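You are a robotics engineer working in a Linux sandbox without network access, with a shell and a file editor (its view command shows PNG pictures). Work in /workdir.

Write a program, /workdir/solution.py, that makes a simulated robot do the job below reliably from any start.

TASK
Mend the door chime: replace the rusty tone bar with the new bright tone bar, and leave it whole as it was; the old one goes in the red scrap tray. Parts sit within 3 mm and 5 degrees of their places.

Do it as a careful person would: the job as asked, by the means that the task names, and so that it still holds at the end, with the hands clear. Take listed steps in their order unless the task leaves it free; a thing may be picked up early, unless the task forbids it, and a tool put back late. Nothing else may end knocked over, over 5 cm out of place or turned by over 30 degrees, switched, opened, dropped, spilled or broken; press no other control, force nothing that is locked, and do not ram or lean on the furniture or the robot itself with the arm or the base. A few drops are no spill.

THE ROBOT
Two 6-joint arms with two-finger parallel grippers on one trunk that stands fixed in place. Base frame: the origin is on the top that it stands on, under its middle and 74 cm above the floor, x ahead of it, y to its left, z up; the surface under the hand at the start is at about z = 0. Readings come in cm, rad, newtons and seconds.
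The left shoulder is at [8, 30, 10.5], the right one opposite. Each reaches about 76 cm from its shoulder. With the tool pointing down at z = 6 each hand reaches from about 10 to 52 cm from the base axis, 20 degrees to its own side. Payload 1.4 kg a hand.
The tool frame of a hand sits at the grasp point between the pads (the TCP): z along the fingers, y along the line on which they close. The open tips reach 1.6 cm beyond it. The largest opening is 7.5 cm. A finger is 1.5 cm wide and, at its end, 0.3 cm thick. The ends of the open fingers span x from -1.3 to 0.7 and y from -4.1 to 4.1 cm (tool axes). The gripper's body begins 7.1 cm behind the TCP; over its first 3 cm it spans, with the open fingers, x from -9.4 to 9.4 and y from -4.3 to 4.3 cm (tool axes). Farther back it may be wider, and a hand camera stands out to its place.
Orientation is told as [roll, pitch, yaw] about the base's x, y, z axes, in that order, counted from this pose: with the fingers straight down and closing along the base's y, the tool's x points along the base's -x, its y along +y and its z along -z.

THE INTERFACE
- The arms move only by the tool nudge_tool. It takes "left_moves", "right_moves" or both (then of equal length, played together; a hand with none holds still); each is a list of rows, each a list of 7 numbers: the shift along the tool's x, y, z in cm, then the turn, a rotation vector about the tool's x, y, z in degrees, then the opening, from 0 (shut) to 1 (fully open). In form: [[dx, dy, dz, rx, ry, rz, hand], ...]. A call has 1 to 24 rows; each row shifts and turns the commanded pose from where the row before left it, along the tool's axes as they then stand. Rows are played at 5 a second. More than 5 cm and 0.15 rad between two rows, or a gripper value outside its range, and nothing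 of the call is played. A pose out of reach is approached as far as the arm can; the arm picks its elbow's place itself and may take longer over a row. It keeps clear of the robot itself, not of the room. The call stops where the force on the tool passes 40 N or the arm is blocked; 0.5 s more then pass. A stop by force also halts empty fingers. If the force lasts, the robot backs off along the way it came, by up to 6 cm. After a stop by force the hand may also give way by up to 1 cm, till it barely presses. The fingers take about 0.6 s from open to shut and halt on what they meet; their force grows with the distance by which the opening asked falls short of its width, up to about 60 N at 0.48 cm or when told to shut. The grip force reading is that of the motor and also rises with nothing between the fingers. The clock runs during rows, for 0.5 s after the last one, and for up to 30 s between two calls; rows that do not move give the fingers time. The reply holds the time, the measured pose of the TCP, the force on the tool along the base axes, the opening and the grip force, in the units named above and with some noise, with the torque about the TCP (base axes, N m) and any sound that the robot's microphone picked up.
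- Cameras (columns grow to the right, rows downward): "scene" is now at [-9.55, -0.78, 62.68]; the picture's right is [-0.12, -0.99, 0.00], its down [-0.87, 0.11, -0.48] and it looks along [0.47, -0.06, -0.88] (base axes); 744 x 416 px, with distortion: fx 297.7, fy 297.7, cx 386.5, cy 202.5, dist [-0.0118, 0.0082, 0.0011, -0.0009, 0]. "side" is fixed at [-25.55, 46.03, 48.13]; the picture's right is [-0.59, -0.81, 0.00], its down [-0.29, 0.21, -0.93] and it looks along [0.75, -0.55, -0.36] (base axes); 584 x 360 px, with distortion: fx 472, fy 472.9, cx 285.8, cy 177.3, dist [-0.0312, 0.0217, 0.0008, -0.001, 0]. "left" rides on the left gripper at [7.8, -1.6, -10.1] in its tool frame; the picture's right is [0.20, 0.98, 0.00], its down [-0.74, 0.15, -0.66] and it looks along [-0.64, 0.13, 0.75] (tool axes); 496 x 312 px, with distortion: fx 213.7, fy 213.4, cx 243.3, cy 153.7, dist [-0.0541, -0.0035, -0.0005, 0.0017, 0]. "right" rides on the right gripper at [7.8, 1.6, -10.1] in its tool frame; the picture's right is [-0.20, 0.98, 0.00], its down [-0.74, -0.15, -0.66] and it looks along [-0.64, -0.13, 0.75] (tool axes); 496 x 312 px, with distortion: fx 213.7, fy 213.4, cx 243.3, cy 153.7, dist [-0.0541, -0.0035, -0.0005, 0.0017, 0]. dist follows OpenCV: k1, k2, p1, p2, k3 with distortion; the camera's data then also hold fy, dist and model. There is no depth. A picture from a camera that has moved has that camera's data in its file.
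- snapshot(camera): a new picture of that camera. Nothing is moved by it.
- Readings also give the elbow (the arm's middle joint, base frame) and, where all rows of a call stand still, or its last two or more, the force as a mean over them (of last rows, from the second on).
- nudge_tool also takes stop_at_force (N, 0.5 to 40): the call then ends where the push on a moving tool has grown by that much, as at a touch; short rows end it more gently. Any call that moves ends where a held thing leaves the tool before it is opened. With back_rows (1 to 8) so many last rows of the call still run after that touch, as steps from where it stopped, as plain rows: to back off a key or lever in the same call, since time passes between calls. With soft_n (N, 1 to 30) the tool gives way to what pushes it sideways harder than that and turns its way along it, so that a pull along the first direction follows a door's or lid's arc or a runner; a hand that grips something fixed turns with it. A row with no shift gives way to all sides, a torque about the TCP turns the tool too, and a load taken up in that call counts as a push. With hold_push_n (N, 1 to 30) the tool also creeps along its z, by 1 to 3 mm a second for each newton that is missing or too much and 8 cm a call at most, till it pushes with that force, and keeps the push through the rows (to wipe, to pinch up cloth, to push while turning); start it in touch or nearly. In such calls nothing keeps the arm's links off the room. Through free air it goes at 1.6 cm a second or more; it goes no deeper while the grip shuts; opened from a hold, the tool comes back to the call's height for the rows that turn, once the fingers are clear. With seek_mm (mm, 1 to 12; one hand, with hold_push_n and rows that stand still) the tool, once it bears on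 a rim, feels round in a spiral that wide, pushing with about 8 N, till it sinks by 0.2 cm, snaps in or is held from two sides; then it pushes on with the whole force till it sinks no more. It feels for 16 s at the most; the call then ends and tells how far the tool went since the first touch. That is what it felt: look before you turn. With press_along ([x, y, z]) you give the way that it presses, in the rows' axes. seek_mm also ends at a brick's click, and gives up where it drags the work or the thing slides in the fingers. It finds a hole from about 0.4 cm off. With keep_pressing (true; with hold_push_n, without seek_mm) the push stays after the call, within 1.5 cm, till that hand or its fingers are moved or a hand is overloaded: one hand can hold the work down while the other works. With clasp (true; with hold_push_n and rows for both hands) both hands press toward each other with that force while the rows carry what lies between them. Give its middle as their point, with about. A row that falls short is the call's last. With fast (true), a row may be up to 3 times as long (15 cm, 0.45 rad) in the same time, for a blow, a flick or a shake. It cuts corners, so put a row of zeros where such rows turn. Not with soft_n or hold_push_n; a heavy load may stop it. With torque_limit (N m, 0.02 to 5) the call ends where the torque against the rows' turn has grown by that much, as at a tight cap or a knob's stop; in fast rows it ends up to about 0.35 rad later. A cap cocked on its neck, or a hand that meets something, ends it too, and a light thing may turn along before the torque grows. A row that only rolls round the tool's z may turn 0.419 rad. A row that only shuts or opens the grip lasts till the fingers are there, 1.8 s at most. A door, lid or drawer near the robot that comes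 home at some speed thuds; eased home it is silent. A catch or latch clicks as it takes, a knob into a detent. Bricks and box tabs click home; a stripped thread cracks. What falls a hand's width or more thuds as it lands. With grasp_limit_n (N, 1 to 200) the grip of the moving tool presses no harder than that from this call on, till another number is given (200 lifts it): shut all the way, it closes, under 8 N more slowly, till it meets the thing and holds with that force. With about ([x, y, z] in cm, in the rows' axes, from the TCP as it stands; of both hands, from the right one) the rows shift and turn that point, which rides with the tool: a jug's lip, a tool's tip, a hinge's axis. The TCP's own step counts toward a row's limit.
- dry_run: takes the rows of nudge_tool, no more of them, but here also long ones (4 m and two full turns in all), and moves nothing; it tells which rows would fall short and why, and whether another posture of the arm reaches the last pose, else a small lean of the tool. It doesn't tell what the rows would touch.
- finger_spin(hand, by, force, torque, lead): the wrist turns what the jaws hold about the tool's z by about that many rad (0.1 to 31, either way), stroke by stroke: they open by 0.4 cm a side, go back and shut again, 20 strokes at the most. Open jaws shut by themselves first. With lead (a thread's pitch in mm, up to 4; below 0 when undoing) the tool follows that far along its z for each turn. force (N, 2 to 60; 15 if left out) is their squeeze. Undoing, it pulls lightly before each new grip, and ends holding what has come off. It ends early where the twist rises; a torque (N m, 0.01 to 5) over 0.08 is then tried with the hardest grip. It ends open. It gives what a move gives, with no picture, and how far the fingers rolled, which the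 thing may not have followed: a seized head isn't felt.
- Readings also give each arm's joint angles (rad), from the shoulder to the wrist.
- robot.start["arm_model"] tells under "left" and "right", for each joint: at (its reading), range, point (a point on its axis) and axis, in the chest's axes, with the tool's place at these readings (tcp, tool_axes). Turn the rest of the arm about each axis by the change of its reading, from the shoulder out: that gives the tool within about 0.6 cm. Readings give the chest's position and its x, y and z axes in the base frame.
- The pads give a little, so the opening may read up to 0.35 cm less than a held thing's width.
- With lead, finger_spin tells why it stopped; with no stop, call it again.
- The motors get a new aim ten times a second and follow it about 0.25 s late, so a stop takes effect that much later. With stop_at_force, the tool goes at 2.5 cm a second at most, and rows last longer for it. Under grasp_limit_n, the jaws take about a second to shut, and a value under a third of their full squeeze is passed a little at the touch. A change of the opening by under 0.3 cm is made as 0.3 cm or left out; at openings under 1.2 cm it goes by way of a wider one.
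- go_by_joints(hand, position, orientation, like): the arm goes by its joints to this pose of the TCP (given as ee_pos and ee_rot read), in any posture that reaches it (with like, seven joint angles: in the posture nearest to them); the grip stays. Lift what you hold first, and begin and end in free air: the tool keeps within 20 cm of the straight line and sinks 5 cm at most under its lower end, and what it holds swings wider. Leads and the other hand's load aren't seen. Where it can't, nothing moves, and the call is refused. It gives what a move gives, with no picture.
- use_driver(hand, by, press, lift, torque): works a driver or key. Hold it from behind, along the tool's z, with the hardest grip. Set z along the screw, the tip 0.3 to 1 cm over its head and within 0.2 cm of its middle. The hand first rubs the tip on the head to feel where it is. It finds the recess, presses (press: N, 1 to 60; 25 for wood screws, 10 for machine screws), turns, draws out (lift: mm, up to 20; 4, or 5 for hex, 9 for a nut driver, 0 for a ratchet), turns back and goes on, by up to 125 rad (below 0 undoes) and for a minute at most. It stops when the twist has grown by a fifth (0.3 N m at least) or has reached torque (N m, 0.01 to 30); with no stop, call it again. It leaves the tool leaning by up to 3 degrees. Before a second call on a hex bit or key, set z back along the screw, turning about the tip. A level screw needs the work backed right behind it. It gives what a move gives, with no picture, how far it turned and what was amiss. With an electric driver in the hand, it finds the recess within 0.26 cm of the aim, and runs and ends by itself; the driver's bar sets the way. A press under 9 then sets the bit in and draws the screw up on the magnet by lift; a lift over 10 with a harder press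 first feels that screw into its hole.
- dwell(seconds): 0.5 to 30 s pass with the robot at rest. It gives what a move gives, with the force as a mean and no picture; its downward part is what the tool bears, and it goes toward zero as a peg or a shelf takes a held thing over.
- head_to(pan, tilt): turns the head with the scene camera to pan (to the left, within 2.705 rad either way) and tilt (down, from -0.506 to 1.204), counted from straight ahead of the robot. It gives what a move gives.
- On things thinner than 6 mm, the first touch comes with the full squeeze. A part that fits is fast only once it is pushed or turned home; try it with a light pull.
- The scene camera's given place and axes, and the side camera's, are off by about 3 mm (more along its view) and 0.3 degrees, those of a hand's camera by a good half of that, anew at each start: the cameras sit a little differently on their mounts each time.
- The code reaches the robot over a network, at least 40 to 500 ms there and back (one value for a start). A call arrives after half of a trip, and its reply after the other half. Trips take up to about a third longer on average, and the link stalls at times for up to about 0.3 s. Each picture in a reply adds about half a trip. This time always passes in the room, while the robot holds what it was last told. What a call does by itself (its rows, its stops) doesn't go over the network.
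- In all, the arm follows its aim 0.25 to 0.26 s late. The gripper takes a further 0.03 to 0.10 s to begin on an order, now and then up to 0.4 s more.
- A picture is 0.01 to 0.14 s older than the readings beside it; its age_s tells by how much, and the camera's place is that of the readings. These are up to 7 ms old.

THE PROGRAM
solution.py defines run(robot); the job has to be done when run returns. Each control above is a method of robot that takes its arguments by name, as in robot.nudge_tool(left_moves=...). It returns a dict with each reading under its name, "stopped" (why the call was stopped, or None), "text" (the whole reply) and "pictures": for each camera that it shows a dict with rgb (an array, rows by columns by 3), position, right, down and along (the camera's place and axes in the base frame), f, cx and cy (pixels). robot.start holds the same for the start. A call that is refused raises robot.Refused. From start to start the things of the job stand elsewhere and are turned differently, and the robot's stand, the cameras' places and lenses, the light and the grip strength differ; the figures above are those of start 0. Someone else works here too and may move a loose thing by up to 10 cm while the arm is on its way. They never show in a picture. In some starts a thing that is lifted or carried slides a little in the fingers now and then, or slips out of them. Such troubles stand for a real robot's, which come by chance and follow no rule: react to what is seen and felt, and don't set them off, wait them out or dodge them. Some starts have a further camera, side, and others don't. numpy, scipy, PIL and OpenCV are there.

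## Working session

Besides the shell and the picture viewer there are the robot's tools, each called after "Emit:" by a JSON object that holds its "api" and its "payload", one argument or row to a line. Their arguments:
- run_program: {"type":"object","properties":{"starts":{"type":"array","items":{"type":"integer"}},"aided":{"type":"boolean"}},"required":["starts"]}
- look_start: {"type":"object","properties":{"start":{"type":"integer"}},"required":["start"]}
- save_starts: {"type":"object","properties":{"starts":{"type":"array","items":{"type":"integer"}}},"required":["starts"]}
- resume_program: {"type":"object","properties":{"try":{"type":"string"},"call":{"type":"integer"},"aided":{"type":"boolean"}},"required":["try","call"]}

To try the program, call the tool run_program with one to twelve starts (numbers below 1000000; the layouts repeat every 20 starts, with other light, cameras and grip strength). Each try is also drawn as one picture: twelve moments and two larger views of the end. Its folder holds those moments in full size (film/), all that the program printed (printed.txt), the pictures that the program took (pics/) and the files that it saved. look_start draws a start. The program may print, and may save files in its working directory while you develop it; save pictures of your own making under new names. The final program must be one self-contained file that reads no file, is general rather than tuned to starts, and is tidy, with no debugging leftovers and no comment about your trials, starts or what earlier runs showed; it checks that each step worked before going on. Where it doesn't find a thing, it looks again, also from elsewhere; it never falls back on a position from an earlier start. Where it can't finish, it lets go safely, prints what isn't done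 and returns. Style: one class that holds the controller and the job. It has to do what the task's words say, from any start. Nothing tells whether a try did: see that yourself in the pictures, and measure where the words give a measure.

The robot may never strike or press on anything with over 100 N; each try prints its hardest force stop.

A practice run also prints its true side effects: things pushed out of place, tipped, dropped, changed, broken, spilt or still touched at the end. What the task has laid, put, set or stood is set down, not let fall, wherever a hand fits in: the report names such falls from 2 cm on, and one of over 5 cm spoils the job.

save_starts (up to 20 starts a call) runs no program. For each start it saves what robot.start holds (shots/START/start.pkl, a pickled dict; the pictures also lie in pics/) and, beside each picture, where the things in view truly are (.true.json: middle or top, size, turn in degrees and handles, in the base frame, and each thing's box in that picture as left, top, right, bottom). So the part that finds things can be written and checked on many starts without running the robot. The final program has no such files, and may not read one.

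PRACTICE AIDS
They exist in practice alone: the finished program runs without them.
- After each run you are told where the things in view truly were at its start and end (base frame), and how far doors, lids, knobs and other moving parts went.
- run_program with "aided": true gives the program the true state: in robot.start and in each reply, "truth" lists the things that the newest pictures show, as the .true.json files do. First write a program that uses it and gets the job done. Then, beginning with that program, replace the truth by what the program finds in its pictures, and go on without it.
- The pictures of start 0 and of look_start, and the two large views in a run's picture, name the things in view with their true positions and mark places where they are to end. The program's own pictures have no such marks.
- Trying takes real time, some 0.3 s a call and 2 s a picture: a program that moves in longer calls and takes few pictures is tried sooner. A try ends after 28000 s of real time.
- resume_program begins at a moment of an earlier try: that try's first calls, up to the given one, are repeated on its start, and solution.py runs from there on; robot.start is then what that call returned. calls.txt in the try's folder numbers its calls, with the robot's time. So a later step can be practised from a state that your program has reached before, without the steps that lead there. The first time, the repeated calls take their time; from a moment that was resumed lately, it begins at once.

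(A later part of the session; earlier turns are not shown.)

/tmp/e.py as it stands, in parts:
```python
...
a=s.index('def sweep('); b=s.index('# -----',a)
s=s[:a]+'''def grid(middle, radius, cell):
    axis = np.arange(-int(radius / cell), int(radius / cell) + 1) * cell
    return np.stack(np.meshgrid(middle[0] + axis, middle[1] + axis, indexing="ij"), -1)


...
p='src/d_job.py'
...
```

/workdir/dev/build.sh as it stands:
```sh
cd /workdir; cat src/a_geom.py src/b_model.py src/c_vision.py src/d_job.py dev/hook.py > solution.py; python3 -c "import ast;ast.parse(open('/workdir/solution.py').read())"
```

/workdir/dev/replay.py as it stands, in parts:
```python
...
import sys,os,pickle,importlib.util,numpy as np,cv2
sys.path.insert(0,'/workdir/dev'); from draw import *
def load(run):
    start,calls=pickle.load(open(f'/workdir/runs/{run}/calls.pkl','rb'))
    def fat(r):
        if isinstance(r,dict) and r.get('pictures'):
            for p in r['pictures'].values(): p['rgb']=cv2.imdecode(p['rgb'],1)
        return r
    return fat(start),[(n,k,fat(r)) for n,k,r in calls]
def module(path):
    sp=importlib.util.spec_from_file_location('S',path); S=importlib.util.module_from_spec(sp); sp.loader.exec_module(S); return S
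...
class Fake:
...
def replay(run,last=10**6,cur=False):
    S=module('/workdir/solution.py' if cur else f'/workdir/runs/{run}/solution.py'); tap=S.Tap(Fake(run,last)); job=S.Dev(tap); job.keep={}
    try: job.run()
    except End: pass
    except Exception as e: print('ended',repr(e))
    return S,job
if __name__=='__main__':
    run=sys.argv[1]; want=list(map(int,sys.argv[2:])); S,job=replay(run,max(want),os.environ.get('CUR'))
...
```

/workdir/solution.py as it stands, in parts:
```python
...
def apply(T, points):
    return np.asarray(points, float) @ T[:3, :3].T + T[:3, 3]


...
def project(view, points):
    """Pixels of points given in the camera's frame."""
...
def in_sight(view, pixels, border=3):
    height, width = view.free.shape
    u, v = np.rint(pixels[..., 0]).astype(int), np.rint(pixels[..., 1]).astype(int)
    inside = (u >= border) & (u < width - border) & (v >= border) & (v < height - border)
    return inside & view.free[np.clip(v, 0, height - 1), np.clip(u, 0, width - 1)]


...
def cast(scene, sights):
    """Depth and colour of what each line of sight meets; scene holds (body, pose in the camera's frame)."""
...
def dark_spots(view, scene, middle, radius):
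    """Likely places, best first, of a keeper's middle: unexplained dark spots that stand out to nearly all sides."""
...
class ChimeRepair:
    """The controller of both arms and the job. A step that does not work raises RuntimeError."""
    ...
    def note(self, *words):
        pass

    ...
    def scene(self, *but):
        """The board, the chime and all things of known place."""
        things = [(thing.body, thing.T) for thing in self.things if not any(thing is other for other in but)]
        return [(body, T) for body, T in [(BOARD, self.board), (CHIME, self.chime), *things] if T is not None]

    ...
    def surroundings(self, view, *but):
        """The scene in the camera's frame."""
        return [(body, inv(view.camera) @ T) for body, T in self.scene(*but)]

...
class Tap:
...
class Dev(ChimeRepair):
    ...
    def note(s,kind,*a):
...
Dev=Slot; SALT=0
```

View /tmp/a.png

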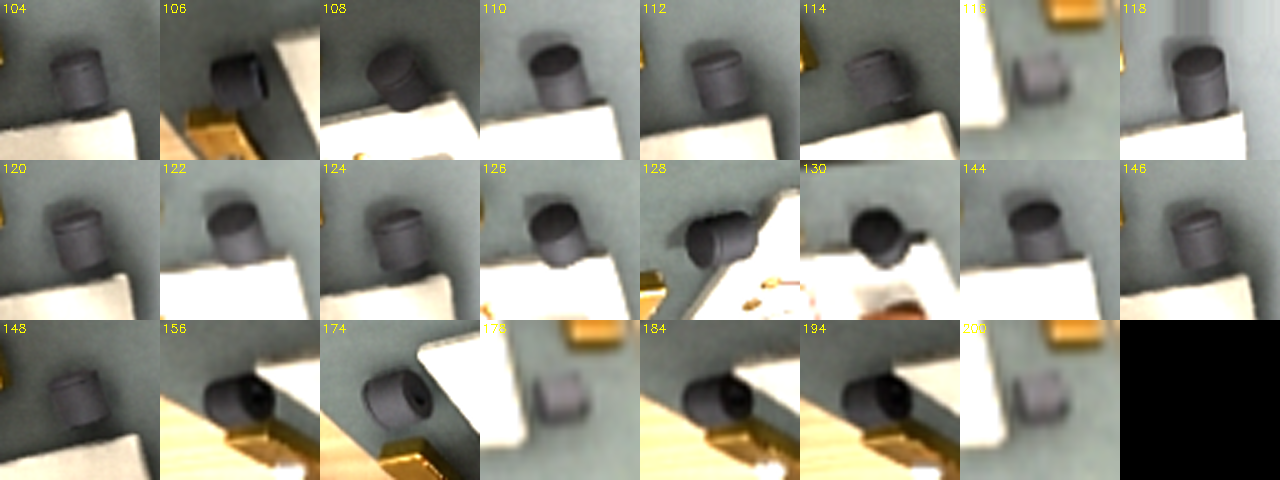

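```bash
cd /workdir && L=runs/027_start23/log.txt; n=$(grep -n DROP $L | head -1 | cut -d: -f1); tail -n +$n $L | awk '!/ see / || (/ see / && $7>0.85)' | grep -v " look " | cut -c1-175 | awk '{k=$1 $3; if (k!=p || $3!="see") print; p=k}' | head -130
```

```text
124 182.7 DROP r tip [-3.31 1.70 5.34] lead [-0.07 0.01 0.04] F [0.2 0.1 0.4] w 2.12 thing [-3.31 1.61 5.70][0.0 0.1 -0.0] rusty bar
126 184.9 MISHAP the rusty bar slipped out of the fingers
128 187.8 move r tip [-3.21 2.07 8.57] lead [-0.09 0.04 0.56] F [-0.6 0.6 -0.5] w 1.10 off [0.11 -0.06 -0.61]
129 189.7 move r tip [-3.23 -0.96 13.80] lead [-0.06 0.01 0.13] F [-0.3 -1.5 -0.6] w 7.50 off [0.09 -0.03 -0.19]
130 189.7 see rusty bar sc 0.92 sup 36 at [-2.19 1.39 3.53][-2.6 -29.8 0.5] x [0.04 -0.22 -0.98][-2.6 0.2 -0.3]
131 195.2 move r tip [-2.08 1.24 6.57] lead [-0.15 0.10 0.15] F [-0.5 0.6 0.7] w 3.80 off [0.20 -0.15 -0.24]
133 197.6 move r tip [-2.24 1.19 4.57] lead [-0.14 0.06 -0.07] F [-1.7 -0.3 0.4] w 3.80 off [0.17 -0.08 0.01]
135 199.6 settled r tip [-2.46 1.33 4.39] lead [-0.12 -0.01 0.12] F [0.1 0.4 0.8] w 3.29 off [0.01 0.04 -0.12]
136 200.7 sink r tip [-2.27 1.42 4.35] lead [-0.28 -0.13 -0.44] F [0.5 0.6 1.5] w 3.29 off [0.17 0.12 1.29]
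137 201.8 sink r tip [-2.02 1.49 4.30] lead [-0.63 -0.28 -1.00] F [0.6 0.3 2.2] w 3.31 off [0.40 0.18 1.23]
138 203.1 MISHAP the fingers did not get down beside the rusty bar
140 205.8 move r tip [-2.20 1.22 7.88] lead [-0.12 0.14 0.41] F [0.5 -0.4 -1.0] w 4.39 off [0.13 -0.15 -0.46]
141 210.0 move r tip [-8.22 -29.77 12.13] lead [-0.31 -0.04 0.19] F [-1.1 0.1 -0.2] w 4.39 off [0.30 0.05 -0.26]
143 216.6 move l tip [-2.37 1.29 6.63] lead [0.01 -0.01 -0.12] F [0.9 -1.0 0.8] w 3.80 off [0.02 0.01 0.13]
144 216.6 see rusty bar sc 0.92 sup 46 at [-2.12 1.49 3.03][-0.3 -29.6 -0.2] x [0.25 0.21 -0.27][0.9 0.1 0.9]
146 224.8 move l tip [-8.51 55.87 12.20] lead [-0.05 0.14 0.19] F [0.2 -0.3 -0.4] w 3.80 off [0.07 -0.13 -0.19]
148 231.9 move r tip [-1.85 7.50 6.53] lead [-0.26 -0.01 -0.26] F [0.3 1.2 1.0] w 3.80 off [0.32 0.00 0.21]
150 233.8 move r tip [-2.01 7.47 4.33] lead [-0.16 0.04 -0.19] F [-0.5 -0.1 0.1] w 3.80 off [0.17 -0.03 0.11]
152 235.8 settled r tip [-2.24 7.58 4.21] lead [-0.10 -0.01 -0.07] F [0.4 -0.2 0.0] w 3.29 off [-0.02 0.03 -0.08]
153 236.9 sink r tip [-2.16 7.63 3.85] lead [-0.16 -0.08 -0.31] F [0.4 0.1 1.4] w 3.29 off [0.05 0.07 0.61]
154 237.9 sink r tip [-2.02 7.78 3.89] lead [-0.32 -0.27 -0.84] F [0.7 0.7 4.4] w 3.29 off [0.18 0.20 0.64]
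155 239.0 sink r tip [-1.69 8.07 3.86] lead [-0.75 -0.68 -1.32] F [-0.2 -0.8 2.8] w 3.29 off [0.48 0.48 0.59]
156 240.1 MISHAP the fingers did not get down beside the rusty bar
158 243.0 move r tip [-1.59 7.74 7.60] lead [-0.05 0.11 0.52] F [0.4 -0.9 -0.1] w 4.39 off [0.06 -0.10 -0.56]
159 244.7 move r tip [-2.09 5.86 6.36] lead [-0.12 -0.27 -0.06] F [-0.4 0.5 1.5] w 3.80 off [0.14 0.29 -0.00]
161 249.4 move r tip [-2.79 -0.27 7.28] lead [-0.20 -0.23 0.14] F [-0.3 0.5 0.2] w 3.80 off [0.25 0.14 -0.19]
163 254.7 move r tip [-8.37 -29.72 12.07] lead [-0.10 -0.22 0.22] F [-0.6 0.3 -1.3] w 3.80 off [0.15 0.11 -0.32]
165 261.3 move l tip [-2.76 1.48 7.58] lead [-0.18 -0.07 -0.16] F [0.5 0.3 1.3] w 3.80 off [0.23 0.07 0.17]
167 263.1 move l tip [-2.84 1.35 5.65] lead [-0.11 0.04 -0.35] F [0.2 -0.6 0.8] w 3.80 off [0.15 -0.05 0.35]
168 263.1 MISHAP the rusty bar is no longer in its place
170 266.5 move l tip [-2.72 1.45 8.90] lead [-0.08 -0.07 0.58] F [0.5 1.8 -0.5] w 4.90 off [0.08 0.04 -0.60]
171 268.4 move l tip [-2.89 1.53 7.29] lead [-0.09 -0.14 0.10] F [0.8 0.1 -0.8] w 3.80 off [0.11 0.12 -0.11]
172 268.4 see rusty bar sc 0.87 sup 42 at [-2.17 1.56 3.10][0.2 -27.3 0.1] x [-0.45 -0.76 -1.40][0.2 2.7 0.1]
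174 277.7 move l tip [-8.50 55.93 12.32] lead [-0.05 0.09 0.06] F [0.7 -0.2 0.2] w 3.80 off [0.08 -0.07 -0.07]
175 282.1 move r tip [-2.05 5.57 6.40] lead [-0.12 -0.01 -0.04] F [0.2 -0.7 0.3] w 3.80 off [0.18 -0.00 -0.00]
177 287.5 move r tip [-8.17 -29.66 12.19] lead [-0.39 -0.13 0.16] F [-0.3 1.4 -0.7] w 3.80 off [0.35 0.17 -0.20]
178 292.7 move l tip [-2.12 7.36 6.65] lead [-0.07 0.15 -0.27] F [0.3 -0.1 1.7] w 3.80 off [0.11 -0.14 0.28]
180 294.5 move l tip [-2.19 7.42 4.45] lead [-0.00 0.06 -0.23] F [0.4 0.3 0.2] w 3.80 off [0.05 -0.08 0.18]
182 296.5 settled l tip [-2.19 7.46 4.15] lead [-0.02 0.14 -0.18] F [-0.2 0.4 -0.1] w 3.29 off [0.04 -0.09 -0.03]
183 297.6 sink l tip [-2.22 7.41 3.61] lead [-0.00 0.25 -0.25] F [0.0 -2.2 1.8] w 3.29 off [0.01 -0.13 0.50]
184 298.5 sink l tip [-2.11 7.53 3.57] lead [-0.11 0.23 -0.60] F [0.4 -1.6 3.8] w 3.29 off [0.11 -0.02 0.45]
185 299.4 sink l tip [-2.10 7.54 3.56] lead [-0.19 0.24 -0.95] F [-0.9 -0.7 4.0] w 3.29 off [0.11 -0.01 0.44]
186 300.4 sink l tip [-2.12 7.55 3.57] lead [-0.24 0.23 -1.29] F [-0.5 -0.5 5.7] w 3.29 off [0.08 0.00 0.44]
188 303.0 gripped l tip [-2.25 7.61 3.57] lead [0.05 0.06 -0.35] F [-1.3 0.7 -0.8] w 0.00 
188 303.0 MISHAP the fingers missed the rusty bar
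190 306.0 move l tip [-2.29 7.59 6.80] lead [0.11 -0.02 0.62] F [1.0 -1.1 -0.2] w 1.10 off [-0.09 0.01 -0.64]
191 311.6 move l tip [-8.71 55.73 12.22] lead [0.13 0.27 0.16] F [0.4 0.1 -0.6] w 1.10 off [-0.13 -0.27 -0.17]
192 315.8 move r tip [-1.94 5.47 6.55] lead [-0.27 0.10 -0.23] F [-0.1 0.2 0.5] w 3.80 off [0.33 -0.10 0.19]
194 321.2 move r tip [-8.40 -29.82 12.19] lead [-0.15 0.01 0.15] F [-0.5 0.0 -1.0] w 3.80 off [0.12 0.01 -0.20]
195 326.6 move l tip [-1.99 5.51 6.61] lead [-0.27 -0.03 -0.11] F [0.2 -1.1 0.5] w 3.80 off [0.31 0.03 0.10]
197 328.5 move l tip [-2.11 5.35 4.65] lead [-0.16 0.09 -0.28] F [1.6 -1.4 0.3] w 3.80 off [0.19 -0.13 0.22]
200 330.8 settled l tip [-2.31 5.60 4.24] lead [-0.34 -0.03 -0.20] F [0.4 0.9 0.6] w 3.29 off [0.02 0.02 -0.06]
201 331.9 sink l tip [-2.33 5.57 4.22] lead [-0.33 -0.01 -0.78] F [-1.4 1.3 3.1] w 3.29 off [-0.01 -0.02 0.98]
202 333.0 sink l tip [-2.33 5.58 4.21] lead [-0.32 -0.01 -1.36] F [-1.7 1.5 6.4] w 3.29 off [-0.01 -0.00 0.96]
203 334.4 MISHAP the fingers did not get down beside the rusty bar
205 337.3 move l tip [-2.27 5.56 7.70] lead [0.07 -0.00 0.66] F [-0.7 2.8 -2.1] w 4.39 off [-0.06 -0.02 -0.69]
206 343.1 move l tip [-8.67 55.79 12.16] lead [0.10 0.20 0.22] F [-0.9 -0.8 -0.7] w 4.39 off [-0.10 -0.20 -0.23]
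207 347.5 move r tip [-2.00 5.59 6.55] lead [-0.24 -0.01 -0.22] F [-1.4 -0.8 0.0] w 3.80 off [0.30 -0.00 0.18]
209 349.7 move r tip [-2.04 5.63 4.47] lead [-0.21 -0.00 -0.25] F [0.5 -0.1 0.2] w 3.80 off [0.20 0.05 0.18]
211 351.1 settled r tip [-2.14 5.56 4.23] lead [-0.30 0.02 -0.17] F [0.0 0.4 -0.5] w 3.29 off [0.11 -0.02 -0.04]
212 352.2 sink r tip [-2.25 5.69 3.71] lead [-0.29 -0.09 -0.24] F [-0.4 -0.7 1.6] w 3.29 off [0.01 0.10 0.50]
213 353.1 sink r tip [-2.18 5.66 3.72] lead [-0.36 -0.13 -0.65] F [-0.8 -0.3 2.2] w 3.29 off [0.07 0.08 0.50]
214 354.1 sink r tip [-2.04 5.72 3.71] lead [-0.53 -0.22 -1.04] F [-2.0 -0.4 8.0] w 3.29 off [0.19 0.12 0.48]
215 355.0 sink r tip [-1.89 5.85 3.70] lead [-0.79 -0.43 -1.41] F [-0.9 -0.5 4.8] w 3.29 off [0.32 0.25 0.45]
216 356.3 MISHAP the fingers did not get down beside the rusty bar
218 359.2 move r tip [-1.62 5.68 7.44] lead [-0.13 -0.00 0.49] F [0.6 1.2 0.7] w 4.39 off [0.14 0.02 -0.54]
219 363.7 move r tip [-8.33 -29.56 12.25] lead [-0.20 -0.27 0.07] F [-1.6 -0.5 -0.5] w 4.39 off [0.19 0.27 -0.14]
221 370.5 move l tip [-2.00 1.57 6.79] lead [-0.19 0.02 -0.44] F [0.3 -0.2 0.1] w 3.80 off [0.23 -0.00 0.45]
222 370.5 see rusty bar sc 0.94 sup 43 at [-2.21 1.56 3.08][-0.0 -27.0 -0.1] x [0.02 -0.02 -0.06][0.5 0.0 0.3]
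223 372.9 move l tip [-2.07 1.50 4.25] lead [-0.12 0.02 -0.10] F [1.5 -2.1 0.6] w 3.80 off [0.16 -0.05 0.07]
224 372.9 see rusty bar sc 0.91 sup 58 at [-2.22 1.57 3.11][0.1 -27.0 0.1] x [-0.02 0.02 0.03][0.1 0.0 0.2]
224 372.9 settled l tip [-2.10 1.52 4.25] lead [-0.12 0.02 -0.10] F [1.5 -2.1 0.6] w 3.80 off [0.14 -0.04 0.04]
225 374.6 sink l tip [-2.01 1.52 4.20] lead [-0.30 0.05 -0.64] F [-0.3 2.8 1.6] w 3.29 off [0.22 -0.04 1.44]
226 375.7 sink l tip [-1.93 1.58 4.13] lead [-0.51 0.04 -1.15] F [-0.7 -0.5 4.4] w 3.31 off [0.27 0.01 1.35]
227 377.0 MISHAP the fingers did not get down beside the rusty bar
229 380.0 move l tip [-1.98 1.52 8.14] lead [-0.02 0.08 0.06] F [1.3 -1.9 1.1] w 4.39 off [0.04 -0.08 -0.08]
230 382.6 move l tip [-2.33 7.51 6.08] lead [-0.02 0.05 0.40] F [0.2 -1.0 0.0] w 3.80 off [0.02 -0.07 -0.42]
232 384.8 move l tip [-2.30 7.51 4.47] lead [0.00 0.10 -0.10] F [1.2 -0.9 0.4] w 3.80 off [0.05 -0.11 0.08]
237 389.6 settled l tip [-2.31 7.69 4.51] lead [0.02 -0.06 0.49] F [1.4 0.1 -1.0] w 3.29 off [0.08 0.05 0.10]
238 390.7 sink l tip [-2.30 7.57 4.41] lead [-0.04 0.03 0.01] F [-0.3 -0.2 0.3] w 3.29 off [0.07 -0.07 1.05]
239 391.9 sink l tip [-2.32 7.62 4.02] lead [-0.07 0.03 -0.19] F [-0.2 -0.1 0.2] w 3.29 off [0.06 -0.01 0.65]
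240 393.0 sink l tip [-2.20 7.53 3.72] lead [-0.22 0.13 -0.41] F [-0.2 -0.1 -0.6] w 3.29 off [0.17 -0.10 0.36]
241 393.9 sink l tip [-2.14 7.40 3.72] lead [-0.39 0.32 -0.68] F [-0.2 -1.0 1.5] w 3.29 off [0.22 -0.22 0.35]
242 394.9 sink l tip [-2.14 7.29 3.73] lead [-0.55 0.58 -0.95] F [-1.1 1.4 2.3] w 3.29 off [0.21 -0.31 0.34]
243 395.8 sink l tip [-2.12 7.28 3.74] lead [-0.71 0.81 -1.21] F [-0.1 -0.6 2.9] w 3.29 off [0.22 -0.32 0.34]
244 396.7 sink l tip [-2.11 7.32 3.77] lead [-0.87 0.98 -1.49] F [1.4 -0.8 2.9] w 3.29 off [0.22 -0.25 0.36]
246 399.2 gripped l tip [-2.01 7.27 4.00] lead [-0.41 0.38 -0.80] F [-0.3 0.2 0.0] w 0.00 
246 399.2 MISHAP the fingers missed the rusty bar
248 402.1 move l tip [-1.93 7.38 7.16] lead [-0.06 -0.05 0.64] F [-0.9 -1.1 -0.5] w 1.10 off [0.07 0.02 -0.66]
249 407.8 move l tip [-8.85 55.77 12.21] lead [0.27 0.21 0.18] F [0.7 0.3 -0.5] w 1.10 off [-0.27 -0.23 -0.18]
250 412.2 move r tip [-2.25 5.69 6.64] lead [-0.03 -0.06 -0.25] F [0.6 -0.3 1.3] w 3.80 off [0.10 0.05 0.22]
252 414.5 move r tip [-1.96 7.27 4.52] lead [-0.30 0.06 -0.19] F [0.3 1.6 0.5] w 3.80 off [0.31 -0.02 0.13]
254 416.5 settled r tip [-2.23 7.26 4.29] lead [-0.33 0.06 0.04] F [0.0 -0.3 0.2] w 3.29 off [0.06 0.00 -0.10]
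255 417.6 sink r tip [-2.32 7.26 3.95] lead [-0.28 0.05 -0.22] F [0.1 0.9 1.1] w 3.29 off [-0.03 0.01 0.61]
256 418.6 sink r tip [-2.23 7.38 3.77] lead [-0.34 -0.06 -0.53] F [-0.3 0.8 0.2] w 3.29 off [0.05 0.12 0.43]
257 419.6 sink r tip [-2.12 7.47 3.74] lead [-0.48 -0.22 -0.84] F [-1.0 0.2 1.4] w 3.29 off [0.15 0.20 0.40]
258 420.5 sink r tip [-2.02 7.54 3.78] lead [-0.67 -0.42 -1.20] F [0.6 -0.7 3.0] w 3.29 off [0.24 0.26 0.42]
260 423.1 gripped r tip [-2.38 7.30 3.66] lead [-0.21 0.02 -0.07] F [-0.9 0.1 -1.0] w 0.00 
260 423.1 MISHAP the fingers missed the rusty bar
262 426.0 move r tip [-2.29 7.31 7.20] lead [-0.05 0.05 0.44] F [0.0 0.8 -1.2] w 1.10 off [0.06 -0.03 -0.48]
263 432.1 move r tip [-8.26 -29.66 12.21] lead [-0.27 -0.17 0.11] F [0.4 0.7 -0.2] w 1.10 off [0.26 0.18 -0.18]
265 438.9 move l tip [-2.33 1.15 6.80] lead [-0.12 0.09 -0.17] F [0.3 -0.9 0.4] w 3.80 off [0.15 -0.10 0.15]
267 442.4 move l tip [-2.21 7.01 6.55] lead [-0.01 0.17 -0.37] F [1.4 -0.9 1.4] w 3.80 off [-0.02 -0.24 0.33]
269 444.2 move l tip [-2.20 7.04 4.39] lead [0.03 0.21 -0.31] F [-0.3 -0.6 -0.3] w 3.80 off [-0.00 -0.22 0.27]
272 446.7 settled l tip [-2.24 7.20 4.00] lead [-0.01 0.29 0.00] F [-0.1 -0.8 0.2] w 3.29 off [-0.04 -0.10 -0.15]
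273 447.8 sink l tip [-2.27 7.36 3.57] lead [0.05 0.21 -0.18] F [0.2 -0.5 1.8] w 3.29 off [-0.07 0.06 0.49]
274 448.7 sink l tip [-2.16 7.41 3.58] lead [-0.01 0.13 -0.57] F [-0.2 -1.2 3.7] w 3.29 off [0.03 0.10 0.49]
275 449.7 sink l tip [-2.15 7.36 3.56] lead [-0.04 0.11 -0.94] F [0.1 -0.3 3.8] w 3.29 off [0.04 0.05 0.47]
276 450.6 sink l tip [-2.15 7.34 3.56] lead [-0.06 0.10 -1.31] F [-0.7 -0.2 4.3] w 3.29 off [0.03 0.03 0.47]
278 453.0 gripped l tip [-2.15 7.34 3.55] lead [-0.05 0.24 -0.29] F [-1.1 0.3 -0.7] w 0.00 
278 453.0 MISHAP the fingers missed the rusty bar
280 455.9 move l tip [-2.04 7.46 6.84] lead [-0.08 -0.06 0.62] F [1.1 -3.5 0.9] w 1.10 off [0.09 0.05 -0.65]
281 458.5 move l tip [-2.28 1.13 6.28] lead [-0.02 0.16 0.14] F [0.8 -0.7 0.8] w 3.80 off [0.02 -0.18 -0.17]
283 461.3 move l tip [-2.19 5.05 6.67] lead [-0.02 0.33 -0.26] F [0.9 -0.7 0.6] w 3.80 off [0.14 -0.32 0.26]
285 463.1 move l tip [-2.29 5.18 5.49] lead [0.06 0.22 -1.21] F [-1.6 0.1 6.6] w 3.80 off [0.03 -0.19 1.18]
286 463.1 see rusty bar sc 0.86 sup 40 at [-2.26 1.42 3.12][-0.1 -26.8 -0.0] x [-0.01 0.03 0.04][-0.1 -0.0 -0.2]
288 466.3 MISHAP the left hand met something on its way
290 469.1 move l tip [-2.37 5.05 8.68] lead [-0.14 0.05 0.68] F [1.4 -1.5 0.3] w 4.39 off [0.19 -0.06 -0.72]
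291 474.5 move l tip [-8.51 55.76 12.11] lead [-0.05 0.23 0.27] F [-0.7 -0.8 -1.4] w 4.39 off [0.07 -0.24 -0.28]
```

```bash
cd /workdir && L=runs/027_start21/log.txt; n=$(grep -n DROP $L | tail -1 | cut -d: -f1); tail -n +$n $L | awk '!/ see / || (/ see / && $7>0.85)' | grep -v -E " look | move " | cut -c1-165 | awk '{k=$1 $3; if (k!=p || $3!="see") print; p=k}' | head -70; grep -A12 -m1 DROP $L | cut -c1-165
```

```text
147 186.3 DROP r tip [-3.83 -2.71 5.37] lead [0.17 -0.08 -0.05] F [0.3 -1.2 -1.5] w 2.11 thing [-3.84 -2.62 5.69][-0.3 -0.2 0.7] bright bar
149 188.7 MISHAP the bright bar slipped out of the fingers
153 193.1 see bright bar sc 0.88 sup 17 at [-17.95 -2.66 0.84][-3.6 -0.9 88.4] x [3.14 -0.89 0.84][-2.9 1.6 3.6]
155 198.3 see bright bar sc 0.93 sup 43 at [-2.22 -2.56 3.25][-1.4 -28.7 -0.4] x [0.03 0.35 -0.55][1.4 -0.1 -0.2]
157 200.2 see bright bar sc 0.95 sup 67 at [-2.22 -2.56 3.18][-1.0 -28.6 -0.2] x [-0.01 0.00 -0.07][0.4 0.1 0.3]
159 202.8 settled r tip [-2.36 -2.60 4.23] lead [0.04 -0.12 0.20] F [0.2 0.5 0.3] w 3.30 off [-0.11 -0.04 -0.06]
160 203.9 sink r tip [-2.26 -2.52 4.20] lead [0.02 -0.16 -0.37] F [-0.9 0.2 2.0] w 3.30 off [-0.02 0.04 1.38]
161 204.9 sink r tip [-1.95 -2.36 4.15] lead [-0.28 -0.34 -0.87] F [-0.3 -0.2 3.2] w 3.30 off [0.27 0.20 1.31]
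162 206.2 MISHAP the fingers did not get down beside the bright bar
168 219.6 see bright bar sc 0.98 sup 46 at [-2.20 -2.56 3.14][0.0 -28.6 0.1] x [0.02 0.00 -0.04][0.9 0.1 0.6]
170 222.1 see bright bar sc 0.95 sup 59 at [-2.23 -2.55 3.09][0.1 -28.5 0.2] x [-0.02 0.00 -0.05][0.0 0.1 0.1]
176 228.2 settled l tip [-2.23 -2.58 4.42] lead [0.42 0.64 -1.34] F [-1.0 -0.7 4.8] w 3.30 off [0.07 -0.02 0.15]
177 229.3 sink l tip [-2.24 -2.59 4.39] lead [0.40 0.67 -1.90] F [-2.0 -0.8 5.5] w 3.30 off [0.05 -0.03 1.58]
178 230.3 sink l tip [-2.23 -2.59 4.35] lead [0.37 0.69 -2.46] F [-3.0 0.0 8.2] w 3.29 off [0.04 -0.02 1.53]
179 231.6 MISHAP the fingers did not get down beside the bright bar
185 245.4 see bright bar sc 0.96 sup 46 at [-2.15 -2.52 3.14][-0.6 -28.5 -0.3] x [0.08 0.04 0.05][-0.5 0.0 -0.6]
187 247.8 see bright bar sc 0.95 sup 65 at [-2.19 -2.53 3.14][-0.4 -28.4 -0.1] x [-0.04 -0.01 -0.00][0.1 0.0 0.2]
188 249.1 settled r tip [-2.12 -2.44 4.23] lead [0.09 -0.22 -0.09] F [-0.8 -0.9 1.1] w 3.31 off [0.08 0.10 -0.02]
189 250.2 sink r tip [-1.93 -2.31 4.20] lead [-0.13 -0.40 -0.64] F [-2.2 0.6 5.8] w 3.30 off [0.25 0.22 1.41]
190 251.2 sink r tip [-1.56 -2.23 4.13] lead [-0.66 -0.63 -1.11] F [-2.0 1.1 5.3] w 3.31 off [0.59 0.28 1.32]
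191 252.5 MISHAP the fingers did not get down beside the bright bar
195 257.3 see bright bar sc 0.88 sup 38 at [-2.18 -2.55 3.19][-0.5 -28.4 -0.2] x [0.01 -0.03 0.06][-0.1 -0.0 -0.1]
197 259.8 see bright bar sc 0.91 sup 58 at [-2.20 -2.53 3.15][-0.6 -28.4 -0.3] x [-0.02 0.03 -0.05][-0.1 -0.0 -0.1]
200 262.8 settled r tip [-2.07 -0.45 4.23] lead [-0.19 -0.53 -0.10] F [0.2 -0.5 1.1] w 3.31 off [0.13 0.07 0.00]
201 263.8 sink r tip [-2.02 -0.44 4.22] lead [-0.33 -0.59 -0.68] F [-0.1 0.9 3.1] w 3.31 off [0.18 0.08 1.45]
202 264.9 sink r tip [-1.83 -0.40 4.16] lead [-0.63 -0.69 -1.18] F [-1.8 0.3 5.3] w 3.31 off [0.34 0.13 1.37]
203 266.1 MISHAP the fingers did not get down beside the bright bar
208 278.2 see bright bar sc 1.00 sup 47 at [-2.21 -2.53 3.31][0.6 -28.1 0.3] x [-0.01 -0.00 0.17][1.0 0.3 0.8]
210 280.6 see bright bar sc 0.95 sup 54 at [-2.22 -2.54 3.33][43.6 1.1 -174.5] x [0.01 0.02 0.02][-0.2 -0.1 -0.2]
213 284.1 settled r tip [-2.11 -6.56 4.51] lead [0.09 0.07 0.35] F [-0.4 0.5 0.7] w 3.31 off [0.12 -0.02 0.13]
214 285.2 sink r tip [-2.13 -6.48 4.17] lead [0.04 0.01 0.09] F [0.3 -0.6 -0.6] w 3.31 off [0.09 0.06 0.84]
215 286.3 sink r tip [-2.12 -6.49 3.73] lead [-0.02 -0.02 -0.07] F [-0.9 0.0 0.6] w 3.31 off [0.10 0.04 0.40]
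216 287.1 sink r tip [-1.93 -6.46 3.73] lead [-0.28 -0.08 -0.37] F [-1.0 -0.7 5.6] w 3.31 off [0.28 0.08 0.39]
217 287.9 sink r tip [-1.90 -6.39 3.75] lead [-0.50 -0.20 -0.66] F [-0.2 0.3 4.7] w 3.30 off [0.29 0.13 0.40]
218 288.8 sink r tip [-1.80 -6.31 3.77] lead [-0.80 -0.37 -0.96] F [-2.0 -0.5 7.0] w 3.30 off [0.38 0.21 0.42]
220 291.1 gripped r tip [-0.99 -5.84 4.89] lead [-1.15 -0.66 -1.19] F [-2.5 -1.7 6.4] w 0.00 
220 291.1 MISHAP the fingers missed the bright bar
225 302.9 see bright bar sc 0.87 sup 41 at [-12.57 3.43 4.06][-1.0 0.1 0.3] x [-0.02 0.85 -0.22][-1.0 0.1 0.5]
227 306.8 see bright bar sc 0.92 sup 33 at [-7.00 -6.34 3.55][-0.0 2.9 0.0] x [0.30 -0.26 1.65][-0.0 2.9 0.2]
231 318.5 see bright bar sc 0.87 sup 20 at [-10.81 3.73 3.35][-0.7 30.1 -0.9] x [-0.32 0.52 -0.43][-0.9 0.1 -0.5]
237 334.9 see bright bar sc 0.86 sup 36 at [3.37 -9.03 3.57][21.2 8.8 8.3] x [0.31 0.12 -0.14][2.1 0.8 -1.4]
241 346.8 see bright bar sc 0.94 sup 15 at [2.10 4.74 4.49][-18.1 -30.3 -1.6] x [0.01 -0.15 -0.31][5.4 0.1 0.1]
247 364.6 see bright bar sc 0.92 sup 12 at [20.05 3.86 -0.00][1.0 -0.0 -0.9] x [-0.01 0.00 -0.00][1.0 -0.0 -0.7]
249 368.9 see bright bar sc 0.87 sup 26 at [-1.34 8.74 2.70][-26.9 -27.8 -87.9] x [0.51 -0.46 -0.57][-7.1 -4.5 -3.0]
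251 374.1 see bright bar sc 0.91 sup 10 at [-13.02 17.04 3.10][-36.8 26.6 3.3] x [-0.27 -0.69 -0.68][-5.8 -1.0 0.8]
252   STOP stopped in row 11 (right hand): the arm was blocked (hand on the robot's body); the commanded pose is now the measured one
252 379.4 MISHAP the right hand was stopped
256 385.7 see bright bar sc 0.86 sup 51 at [-13.63 6.79 4.57][-0.3 3.9 -0.0] x [-0.65 -0.63 0.29][-0.3 3.9 0.2]
258 389.6 see bright bar sc 0.93 sup 43 at [-12.22 3.94 3.19][-0.8 47.4 -0.5] x [-0.07 0.24 -1.12][-0.9 17.4 -0.1]
259 395.0 MISHAP the right hand was stopped
263 402.2 MISHAP the right hand met something on its way
269 410.8 see bright bar sc 0.88 sup 31 at [-6.99 -6.48 3.67][2.8 2.1 -0.2] x [0.32 -0.40 1.77][2.8 2.1 0.0]
273 420.5 see scrap tray sc 0.87 sup 33 at [-2.55 25.83 2.00][-0.0 0.0 -0.2] x [-0.14 -0.18 -0.00][-0.0 0.0 0.0]
275 427.9 see bright bar sc 0.87 sup 18 at [19.41 -1.57 -0.54][0.6 4.5 -0.1] x [-0.62 0.57 -0.54][0.6 4.5 0.1]
279 437.0 see bright bar sc 0.91 sup 12 at [22.73 -16.48 0.58][-4.6 3.7 -74.6] x [-0.18 -0.23 -0.02][0.2 0.2 0.6]
281 441.8 see bright bar sc 0.88 sup 16 at [20.12 8.25 0.05][0.6 0.2 -1.3] x [0.01 0.16 0.05][0.6 0.2 -1.1]
283 446.7 see bright bar sc 1.00 sup 9 at [12.01 36.92 -0.78][-0.6 -0.3 -90.3] x [0.66 -0.00 -0.78][-0.2 -0.5 -0.1]
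285 452.6 see bright bar sc 1.00 sup 15 at [-8.21 -13.15 -0.10][0.0 0.1 -0.1] x [1.96 0.01 -0.10][0.0 0.1 0.1]
291 467.1 see bright bar sc 0.96 sup 41 at [-11.06 3.36 3.09][-0.3 51.2 -0.8] x [-0.51 0.10 -0.72][-0.5 21.2 -0.5]
294 478.8 see bright bar sc 0.92 sup 24 at [-12.53 11.27 4.05][-0.0 0.2 -0.2] x [0.57 -0.00 -0.23][-0.0 0.2 -0.0]
299 492.9 see bright bar sc 1.00 sup 17 at [-13.40 16.32 4.10][-32.3 1.2 -1.0] x [-0.29 -0.12 -0.18][-2.3 0.8 -1.1]
303 500.9 see bright bar sc 1.00 sup 7 at [-8.18 22.86 -0.08][-0.0 0.1 -0.4] x [1.99 -0.01 -0.08][-0.0 0.1 -0.2]
303 500.9 MISHAP the bright bar is nowhere to be seen
309 511.2 see bright bar sc 0.92 sup 33 at [-7.00 -6.42 3.64][-0.5 2.5 -0.0] x [0.30 -0.33 1.74][-0.5 2.5 0.2]
313 520.6 see scrap tray sc 0.87 sup 33 at [-2.55 25.83 2.00][0.0 0.0 -0.1] x [-0.15 -0.18 -0.00][0.0 0.0 0.1]
315 527.9 see bright bar sc 1.00 sup 12 at [20.31 9.39 -0.13][0.6 -0.1 -1.1] x [0.02 -0.17 -0.13][0.6 -0.1 -0.9]
319 539.1 see bright bar sc 0.89 sup 16 at [-17.72 -2.19 3.81][-0.3 1.2 -90.2] x [0.03 -0.00 0.00][0.0 -0.0 -0.8]
324 546.0 settled r tip [-18.01 -1.60 6.96] lead [-0.01 -0.00 -0.05] F [0.8 1.0 0.7] w 3.30 off [0.02 -0.10 -0.09]
325 547.1 sink r tip [-17.96 -1.41 6.47] lead [-0.07 -0.12 -0.16] F [0.6 0.5 0.0] w 3.30 off [0.07 0.09 0.48]
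326 548.0 sink r tip [-18.00 -1.49 6.10] lead [-0.08 -0.11 -0.19] F [-0.2 0.9 -0.1] w 3.30 off [0.03 0.01 0.11]
 98 126.2 DROP r tip [-4.04 0.78 5.21] lead [0.37 -0.01 0.29] F [-0.2 -0.2 -1.2] w 2.08 thing [-4.04 0.83 5.33][-0.2 -0.1 0.1] rusty bar
100 128.6 MISHAP drop failed
101 133.9 move r tip [-13.60 26.67 1.21] lead [0.05 0.03 0.01] F [0.9 1.3 -0.1] w 2.08 thing [-13.61 26.72 1.33][-0.3 -0.2 0.0] off [0.10 0.01 -0.07]
102 133.9 look right sc 0.00 sup 0 x [-0.00 -0.00 -0.01][0.0 -0.0 -0.0] g [0.6 0.9 0.7]
102 133.9 see rusty bar sc 0.93 sup 46 at [-13.53 26.25 0.86][-0.3 -0.2 -0.3] x [0.04 -0.48 -0.40][0.0 0.1 -0.3]
103 135.3 sink r tip [-13.80 26.94 0.80] lead [0.14 0.07 0.01] F [-0.6 0.3 -0.8] w 2.08 thing [-13.76 26.51 0.52][-0.2 -0.1 -0.2] off [-0.06 -0.21 1.52]
104 136.1 sink r tip [-13.78 27.01 0.64] lead [0.16 0.14 -0.23] F [-0.4 -0.8 1.7] w 2.08 thing [-13.75 26.58 0.36][-0.2 -0.1 -0.2] off [-0.04 -0.14 1.36]
105 137.0 sink r tip [-13.69 27.15 0.64] lead [0.10 0.10 -0.62] F [0.8 0.2 2.2] w 2.08 thing [-13.65 26.72 0.36][-0.0 -0.2 -0.3] off [0.05 -0.00 1.36]
106 137.8 sink r tip [-13.69 27.22 0.62] lead [0.07 0.03 -0.99] F [0.1 -0.3 1.9] w 2.08 thing [-13.65 26.80 0.33][0.1 -0.2 -0.3] off [0.05 0.07 1.33]
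107 138.7 sink r tip [-13.71 27.23 0.61] lead [0.06 -0.02 -1.38] F [0.1 -0.3 6.7] w 2.08 thing [-13.67 26.80 0.32][0.1 -0.2 -0.3] off [0.03 0.07 1.32]
110 142.2 move r tip [-13.59 27.37 2.51] lead [-0.01 -0.02 0.69] F [0.8 -0.5 -0.9] w 3.29 off [0.06 0.05 -0.79]
111 142.2 look right sc 0.22 sup 1 x [-0.02 -0.01 -0.04][0.1 -0.0 -0.0] g [0.7 1.0 0.8]
111 142.2 see rusty bar sc 1.00 sup 57 at [-13.61 26.73 0.25][0.4 0.0 -0.1] x [0.06 -0.07 0.25][0.4 0.0 0.2]
```

View /workdir/runs/027_start21/film.png

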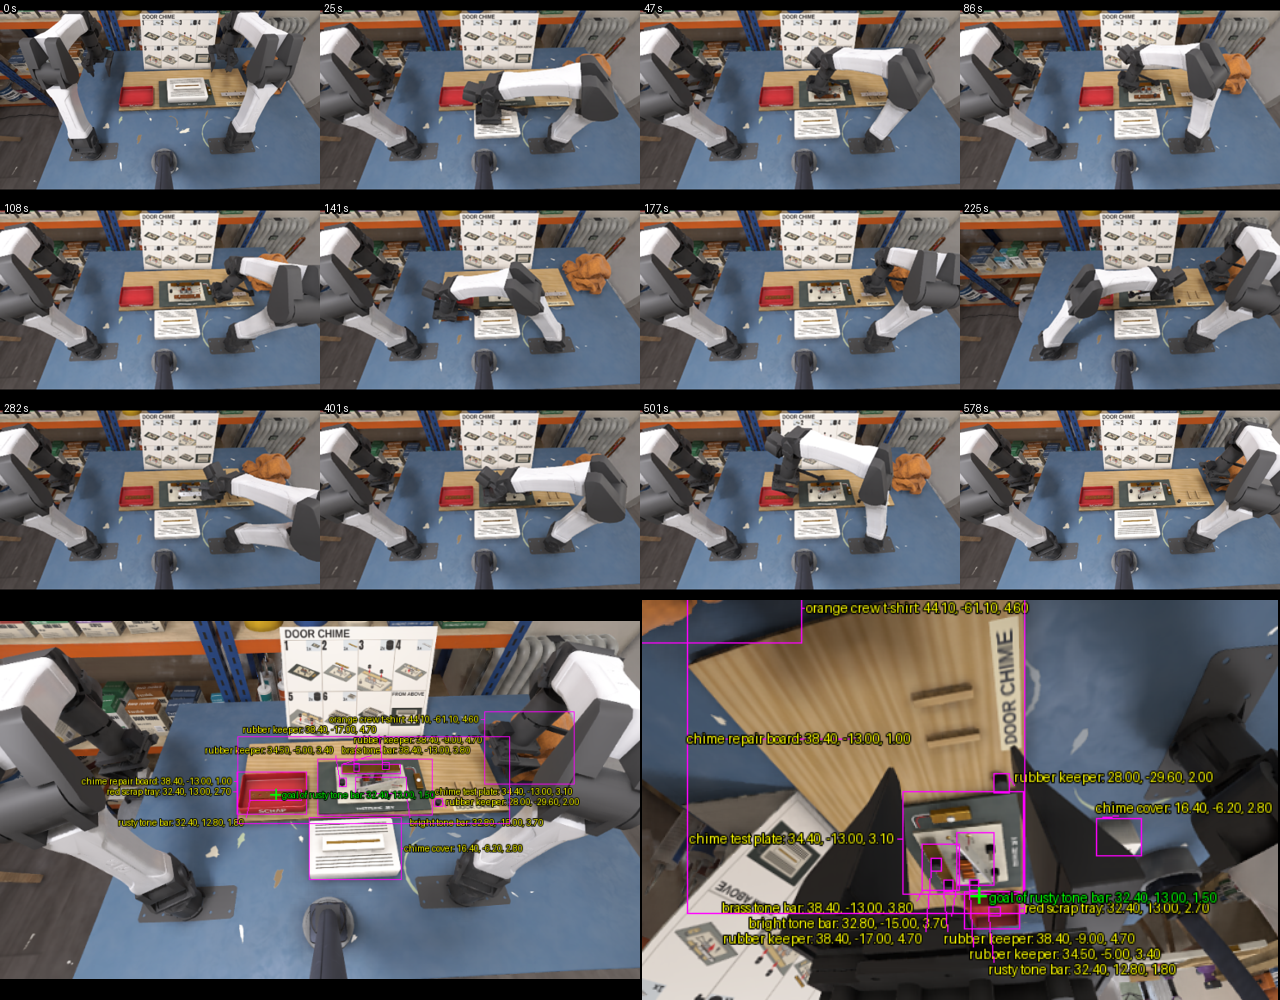

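```bash
cd /workdir && cat > dev/kdata.py <<'E'
"""kdata.py RUN... : stores every view taken while a keeper was lost, with the scene and the keeper's true middle"""
import sys,pickle,copy,re; sys.path.insert(0,'/workdir/dev')
from replay import *
def collect(run,true=None,last=10**6):
    S=module(f'/workdir/runs/{run}/solution.py'); fake=Fake(run,last); tap=S.Tap(fake); job=S.Dev(tap); out=[]
    spot=job.spot
    def spy(thing,view,middle,radius):
        if thing.small:
            out.append(dict(run=run,n=tap.n,view=view,middle=np.array(middle),radius=radius,chime=job.chime,board=job.board,k=[i for i,t in enumerate(job.things) if t is thing][0],
               things=[(None if t.T is None else t.T.copy(),t.seated) for t in job.things],true=None if true is None else S.apply(job.chime,true)))
        return spot(thing,view,middle,radius)
    job.spot=spy; note=job.note
    def spynote(kind,*a):
        if kind=='gripped' and abs(job.state[a[0]+'_width']-1.45)<0.2:
            for d in out:
                if d['true'] is None: d['true']=S.apply(job.things[d['k']].T,S.KEEPER_MIDDLE)
        note(kind,*a)
    job.note=spynote
    try: job.run()
    except End: pass
    except Exception as e: print('ended',repr(e))
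    return [d for d in out if d['true'] is not None]
if __name__=='__main__':
    run=sys.argv[1]; d=collect(run,eval(sys.argv[2]) if len(sys.argv)>2 else None,int(sys.argv[3]) if len(sys.argv)>3 else 10**6)
    pickle.dump(d,open(f'/tmp/k_{run}.pkl','wb')); print(run,len(d),sorted({tuple(np.round((np.linalg.inv(x['chime'])@np.r_[x['true'],1])[:3],0).tolist()) for x in d}))
E
nproc; (python3 dev/kdata.py 027_start34 "(-4.7,-10.9,2.7)" 200 | tail -1) & for r in 019_start26 019_start28 020_start26 020_start28; do (python3 dev/kdata.py $r 2>&1| tail -1) & done; wait
```

```text
2
020_start26 20 [(-4.0, -18.0, 2.0), (-1.0, -17.0, 2.0), (5.0, -23.0, 2.0), (6.0, -23.0, 2.0)]
019_start28 4 [(0.0, 8.0, 3.0)]
019_start26 4 [(-4.0, -7.0, 5.0)]
027_start34 42 [(-5.0, -11.0, 3.0)]
020_start28 38 [(-1.0, 6.0, 3.0), (5.0, -23.0, 2.0), (5.0, -22.0, 2.0)]
```

```bash
cd /workdir && cat > dev/keval.py <<'E'
import sys,pickle,glob,time; sys.path.insert(0,'/workdir/dev')
from replay import *
S=module('/workdir/solution.py')
class R:
    class Refused(Exception): pass
    start=pickle.load(open('/workdir/shots/0/start.pkl','rb'))
def job_of(d):
    j=S.ChimeRepair(R()); j.chime,j.board=d['chime'],d['board']
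    for t,(T,s) in zip(j.things,d['things']): t.T,t.seated=T,s
    return j,j.things[d['k']]
if __name__=='__main__':
  tot=np.zeros(4,int)
  for f in sorted(glob.glob('/tmp/k_*%s*.pkl'%sys.argv[1])):
    row=[]
    for d in pickle.load(open(f,'rb')):
        v=d['view']; j,k=job_of(d); p=S.apply(S.inv(v.camera),d['true'])
        if not (p[2]>2 and S.in_sight(v,S.project(v,p),6)): continue
        if S.cast(j.surroundings(v,k),(p/p[2])[None])[0][0]<p[2]-0.5: continue
        mid,rad=(d['middle'],d['radius']) if np.linalg.norm((d['middle']-d['true'])[:2])<d['radius']-1 else (d['true']+[3,-2,0],8)
        spots=S.dark_spots(v,j.scene(k),mid,rad)
        def off(x): a=S.apply(S.inv(v.camera),x); return np.linalg.norm(a/np.linalg.norm(a)*np.linalg.norm(p)-p)
        rank=next((i for i,x in enumerate(spots) if off(x)<0.9),'-')
        fits=[]; j.note=lambda kind,t,v,f: fits.append(f)
        res=j.spot(k,v,mid,rad) if len(sys.argv)<3 else []
        r2=next((i for i,T in enumerate(res) if off(S.apply(T,S.KEEPER_MIDDLE))<0.7),'-')
        sc=max([f.score for f in fits if off(S.apply(f.pose,S.KEEPER_MIDDLE))<0.7],default=0)
        row.append('%d(%.0fcm r%d):%s/%d,%s/%d,%.2f'%(d['n'],p[2],rad,rank,len(spots),r2,len(res),sc)); tot+=[1,rank!='-',rank==0,r2==0]
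    print(f[7:-4],' '.join(row))
  print('n, among spots, first spot, first fit',tot)
E
sh dev/build.sh; time python3 dev/keval.py ''
```

```text
019_start26 98(25cm r20):0/6,1/2,0.75 100(15cm r6):0/6,0/1,0.90 102(18cm r3):0/6,0/2,0.90 104(18cm r3):0/6,0/1,0.84
019_start28 70(20cm r20):0/6,0/1,1.00 72(13cm r6):2/6,0/1,1.00 74(18cm r3):0/6,0/1,1.00 76(18cm r3):0/6,0/2,1.00
020_start26 86(21cm r20):0/6,0/2,0.85 88(17cm r6):0/6,0/1,0.86 90(19cm r3):0/4,0/2,0.82 92(19cm r3):0/5,0/2,0.82 121(25cm r20):0/6,0/1,1.00 123(17cm r6):0/4,0/1,0.98 125(19cm r3):0/2,0/2,0.88 127(19cm r3):0/2,0/2,1.00 152(26cm r20):0/6,0/1,1.00 154(17cm r6):0/1,0/1,1.00 156(19cm r3):0/2,0/2,0.86 158(19cm r3):0/2,0/2,0.90 176(26cm r20):0/6,0/1,1.00 178(17cm r6):0/6,0/1,0.84 180(19cm r3):0/5,0/1,0.89 182(19cm r3):0/5,0/1,0.77 207(25cm r20):0/6,0/1,1.00 209(17cm r6):0/4,0/2,1.00 211(19cm r3):0/2,0/2,0.86 213(19cm r3):0/2,0/2,1.00
020_start28 72(18cm r20):0/6,0/2,1.00 74(13cm r6):0/6,0/1,1.00 76(19cm r3):0/6,0/2,1.00 78(18cm r3):0/6,0/2,1.00 112(81cm r40):-/6,-/1,0.00 119(41cm r8):0/6,0/2,1.00 130(29cm r8):0/6,0/2,1.00 135(58cm r8):0/2,0/1,0.94 140(36cm r8):0/6,0/2,1.00 144(21cm r20):0/6,0/2,1.00 146(17cm r6):0/4,0/1,0.97 148(19cm r3):0/1,0/1,0.97 150(19cm r3):0/2,0/2,1.00 173(81cm r40):-/6,-/2,0.00 180(42cm r8):0/6,0/1,1.00 196(59cm r8):2/3,0/1,1.00 201(36cm r8):1/6,0/2,1.00 205(21cm r20):0/6,0/2,1.00 207(17cm r6):0/5,0/1,1.00 209(19cm r3):0/2,0/2,0.90 211(19cm r3):0/2,0/2,0.98
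027_start34 104(17cm r6):-/6,-/2,0.00 106(24cm r8):-/6,-/1,0.00 108(16cm r8):-/6,-/0,0.00 110(24cm r20):2/6,0/2,0.85 112(16cm r6):-/6,-/0,0.00 114(16cm r8):0/6,-/0,0.53 116(75cm r40):-/6,-/0,0.00 118(18cm r20):0/6,0/1,0.75 120(16cm r6):-/6,-/0,0.00 122(27cm r20):0/6,0/2,0.91 124(16cm r6):-/6,-/0,0.00 126(24cm r8):1/6,0/1,0.91 128(21cm r8):0/6,0/1,0.88 130(32cm r8):0/6,0/2,1.00 144(26cm r20):0/6,0/2,0.88 146(16cm r6):-/6,-/0,0.00 148(16cm r8):-/6,-/0,0.00 156(26cm r8):1/6,0/2,0.87 174(16cm r8):0/6,0/2,0.70 178(75cm r40):-/6,-/0,0.00 184(26cm r8):1/6,0/2,0.87 194(26cm r8):3/6,0/2,0.87 200(75cm r40):-/6,-/0,0.00
n, among spots, first spot, first fit [72 59 51 57]
real	1m49.461s
user	1m47.911s
sys	0m0.905s
```

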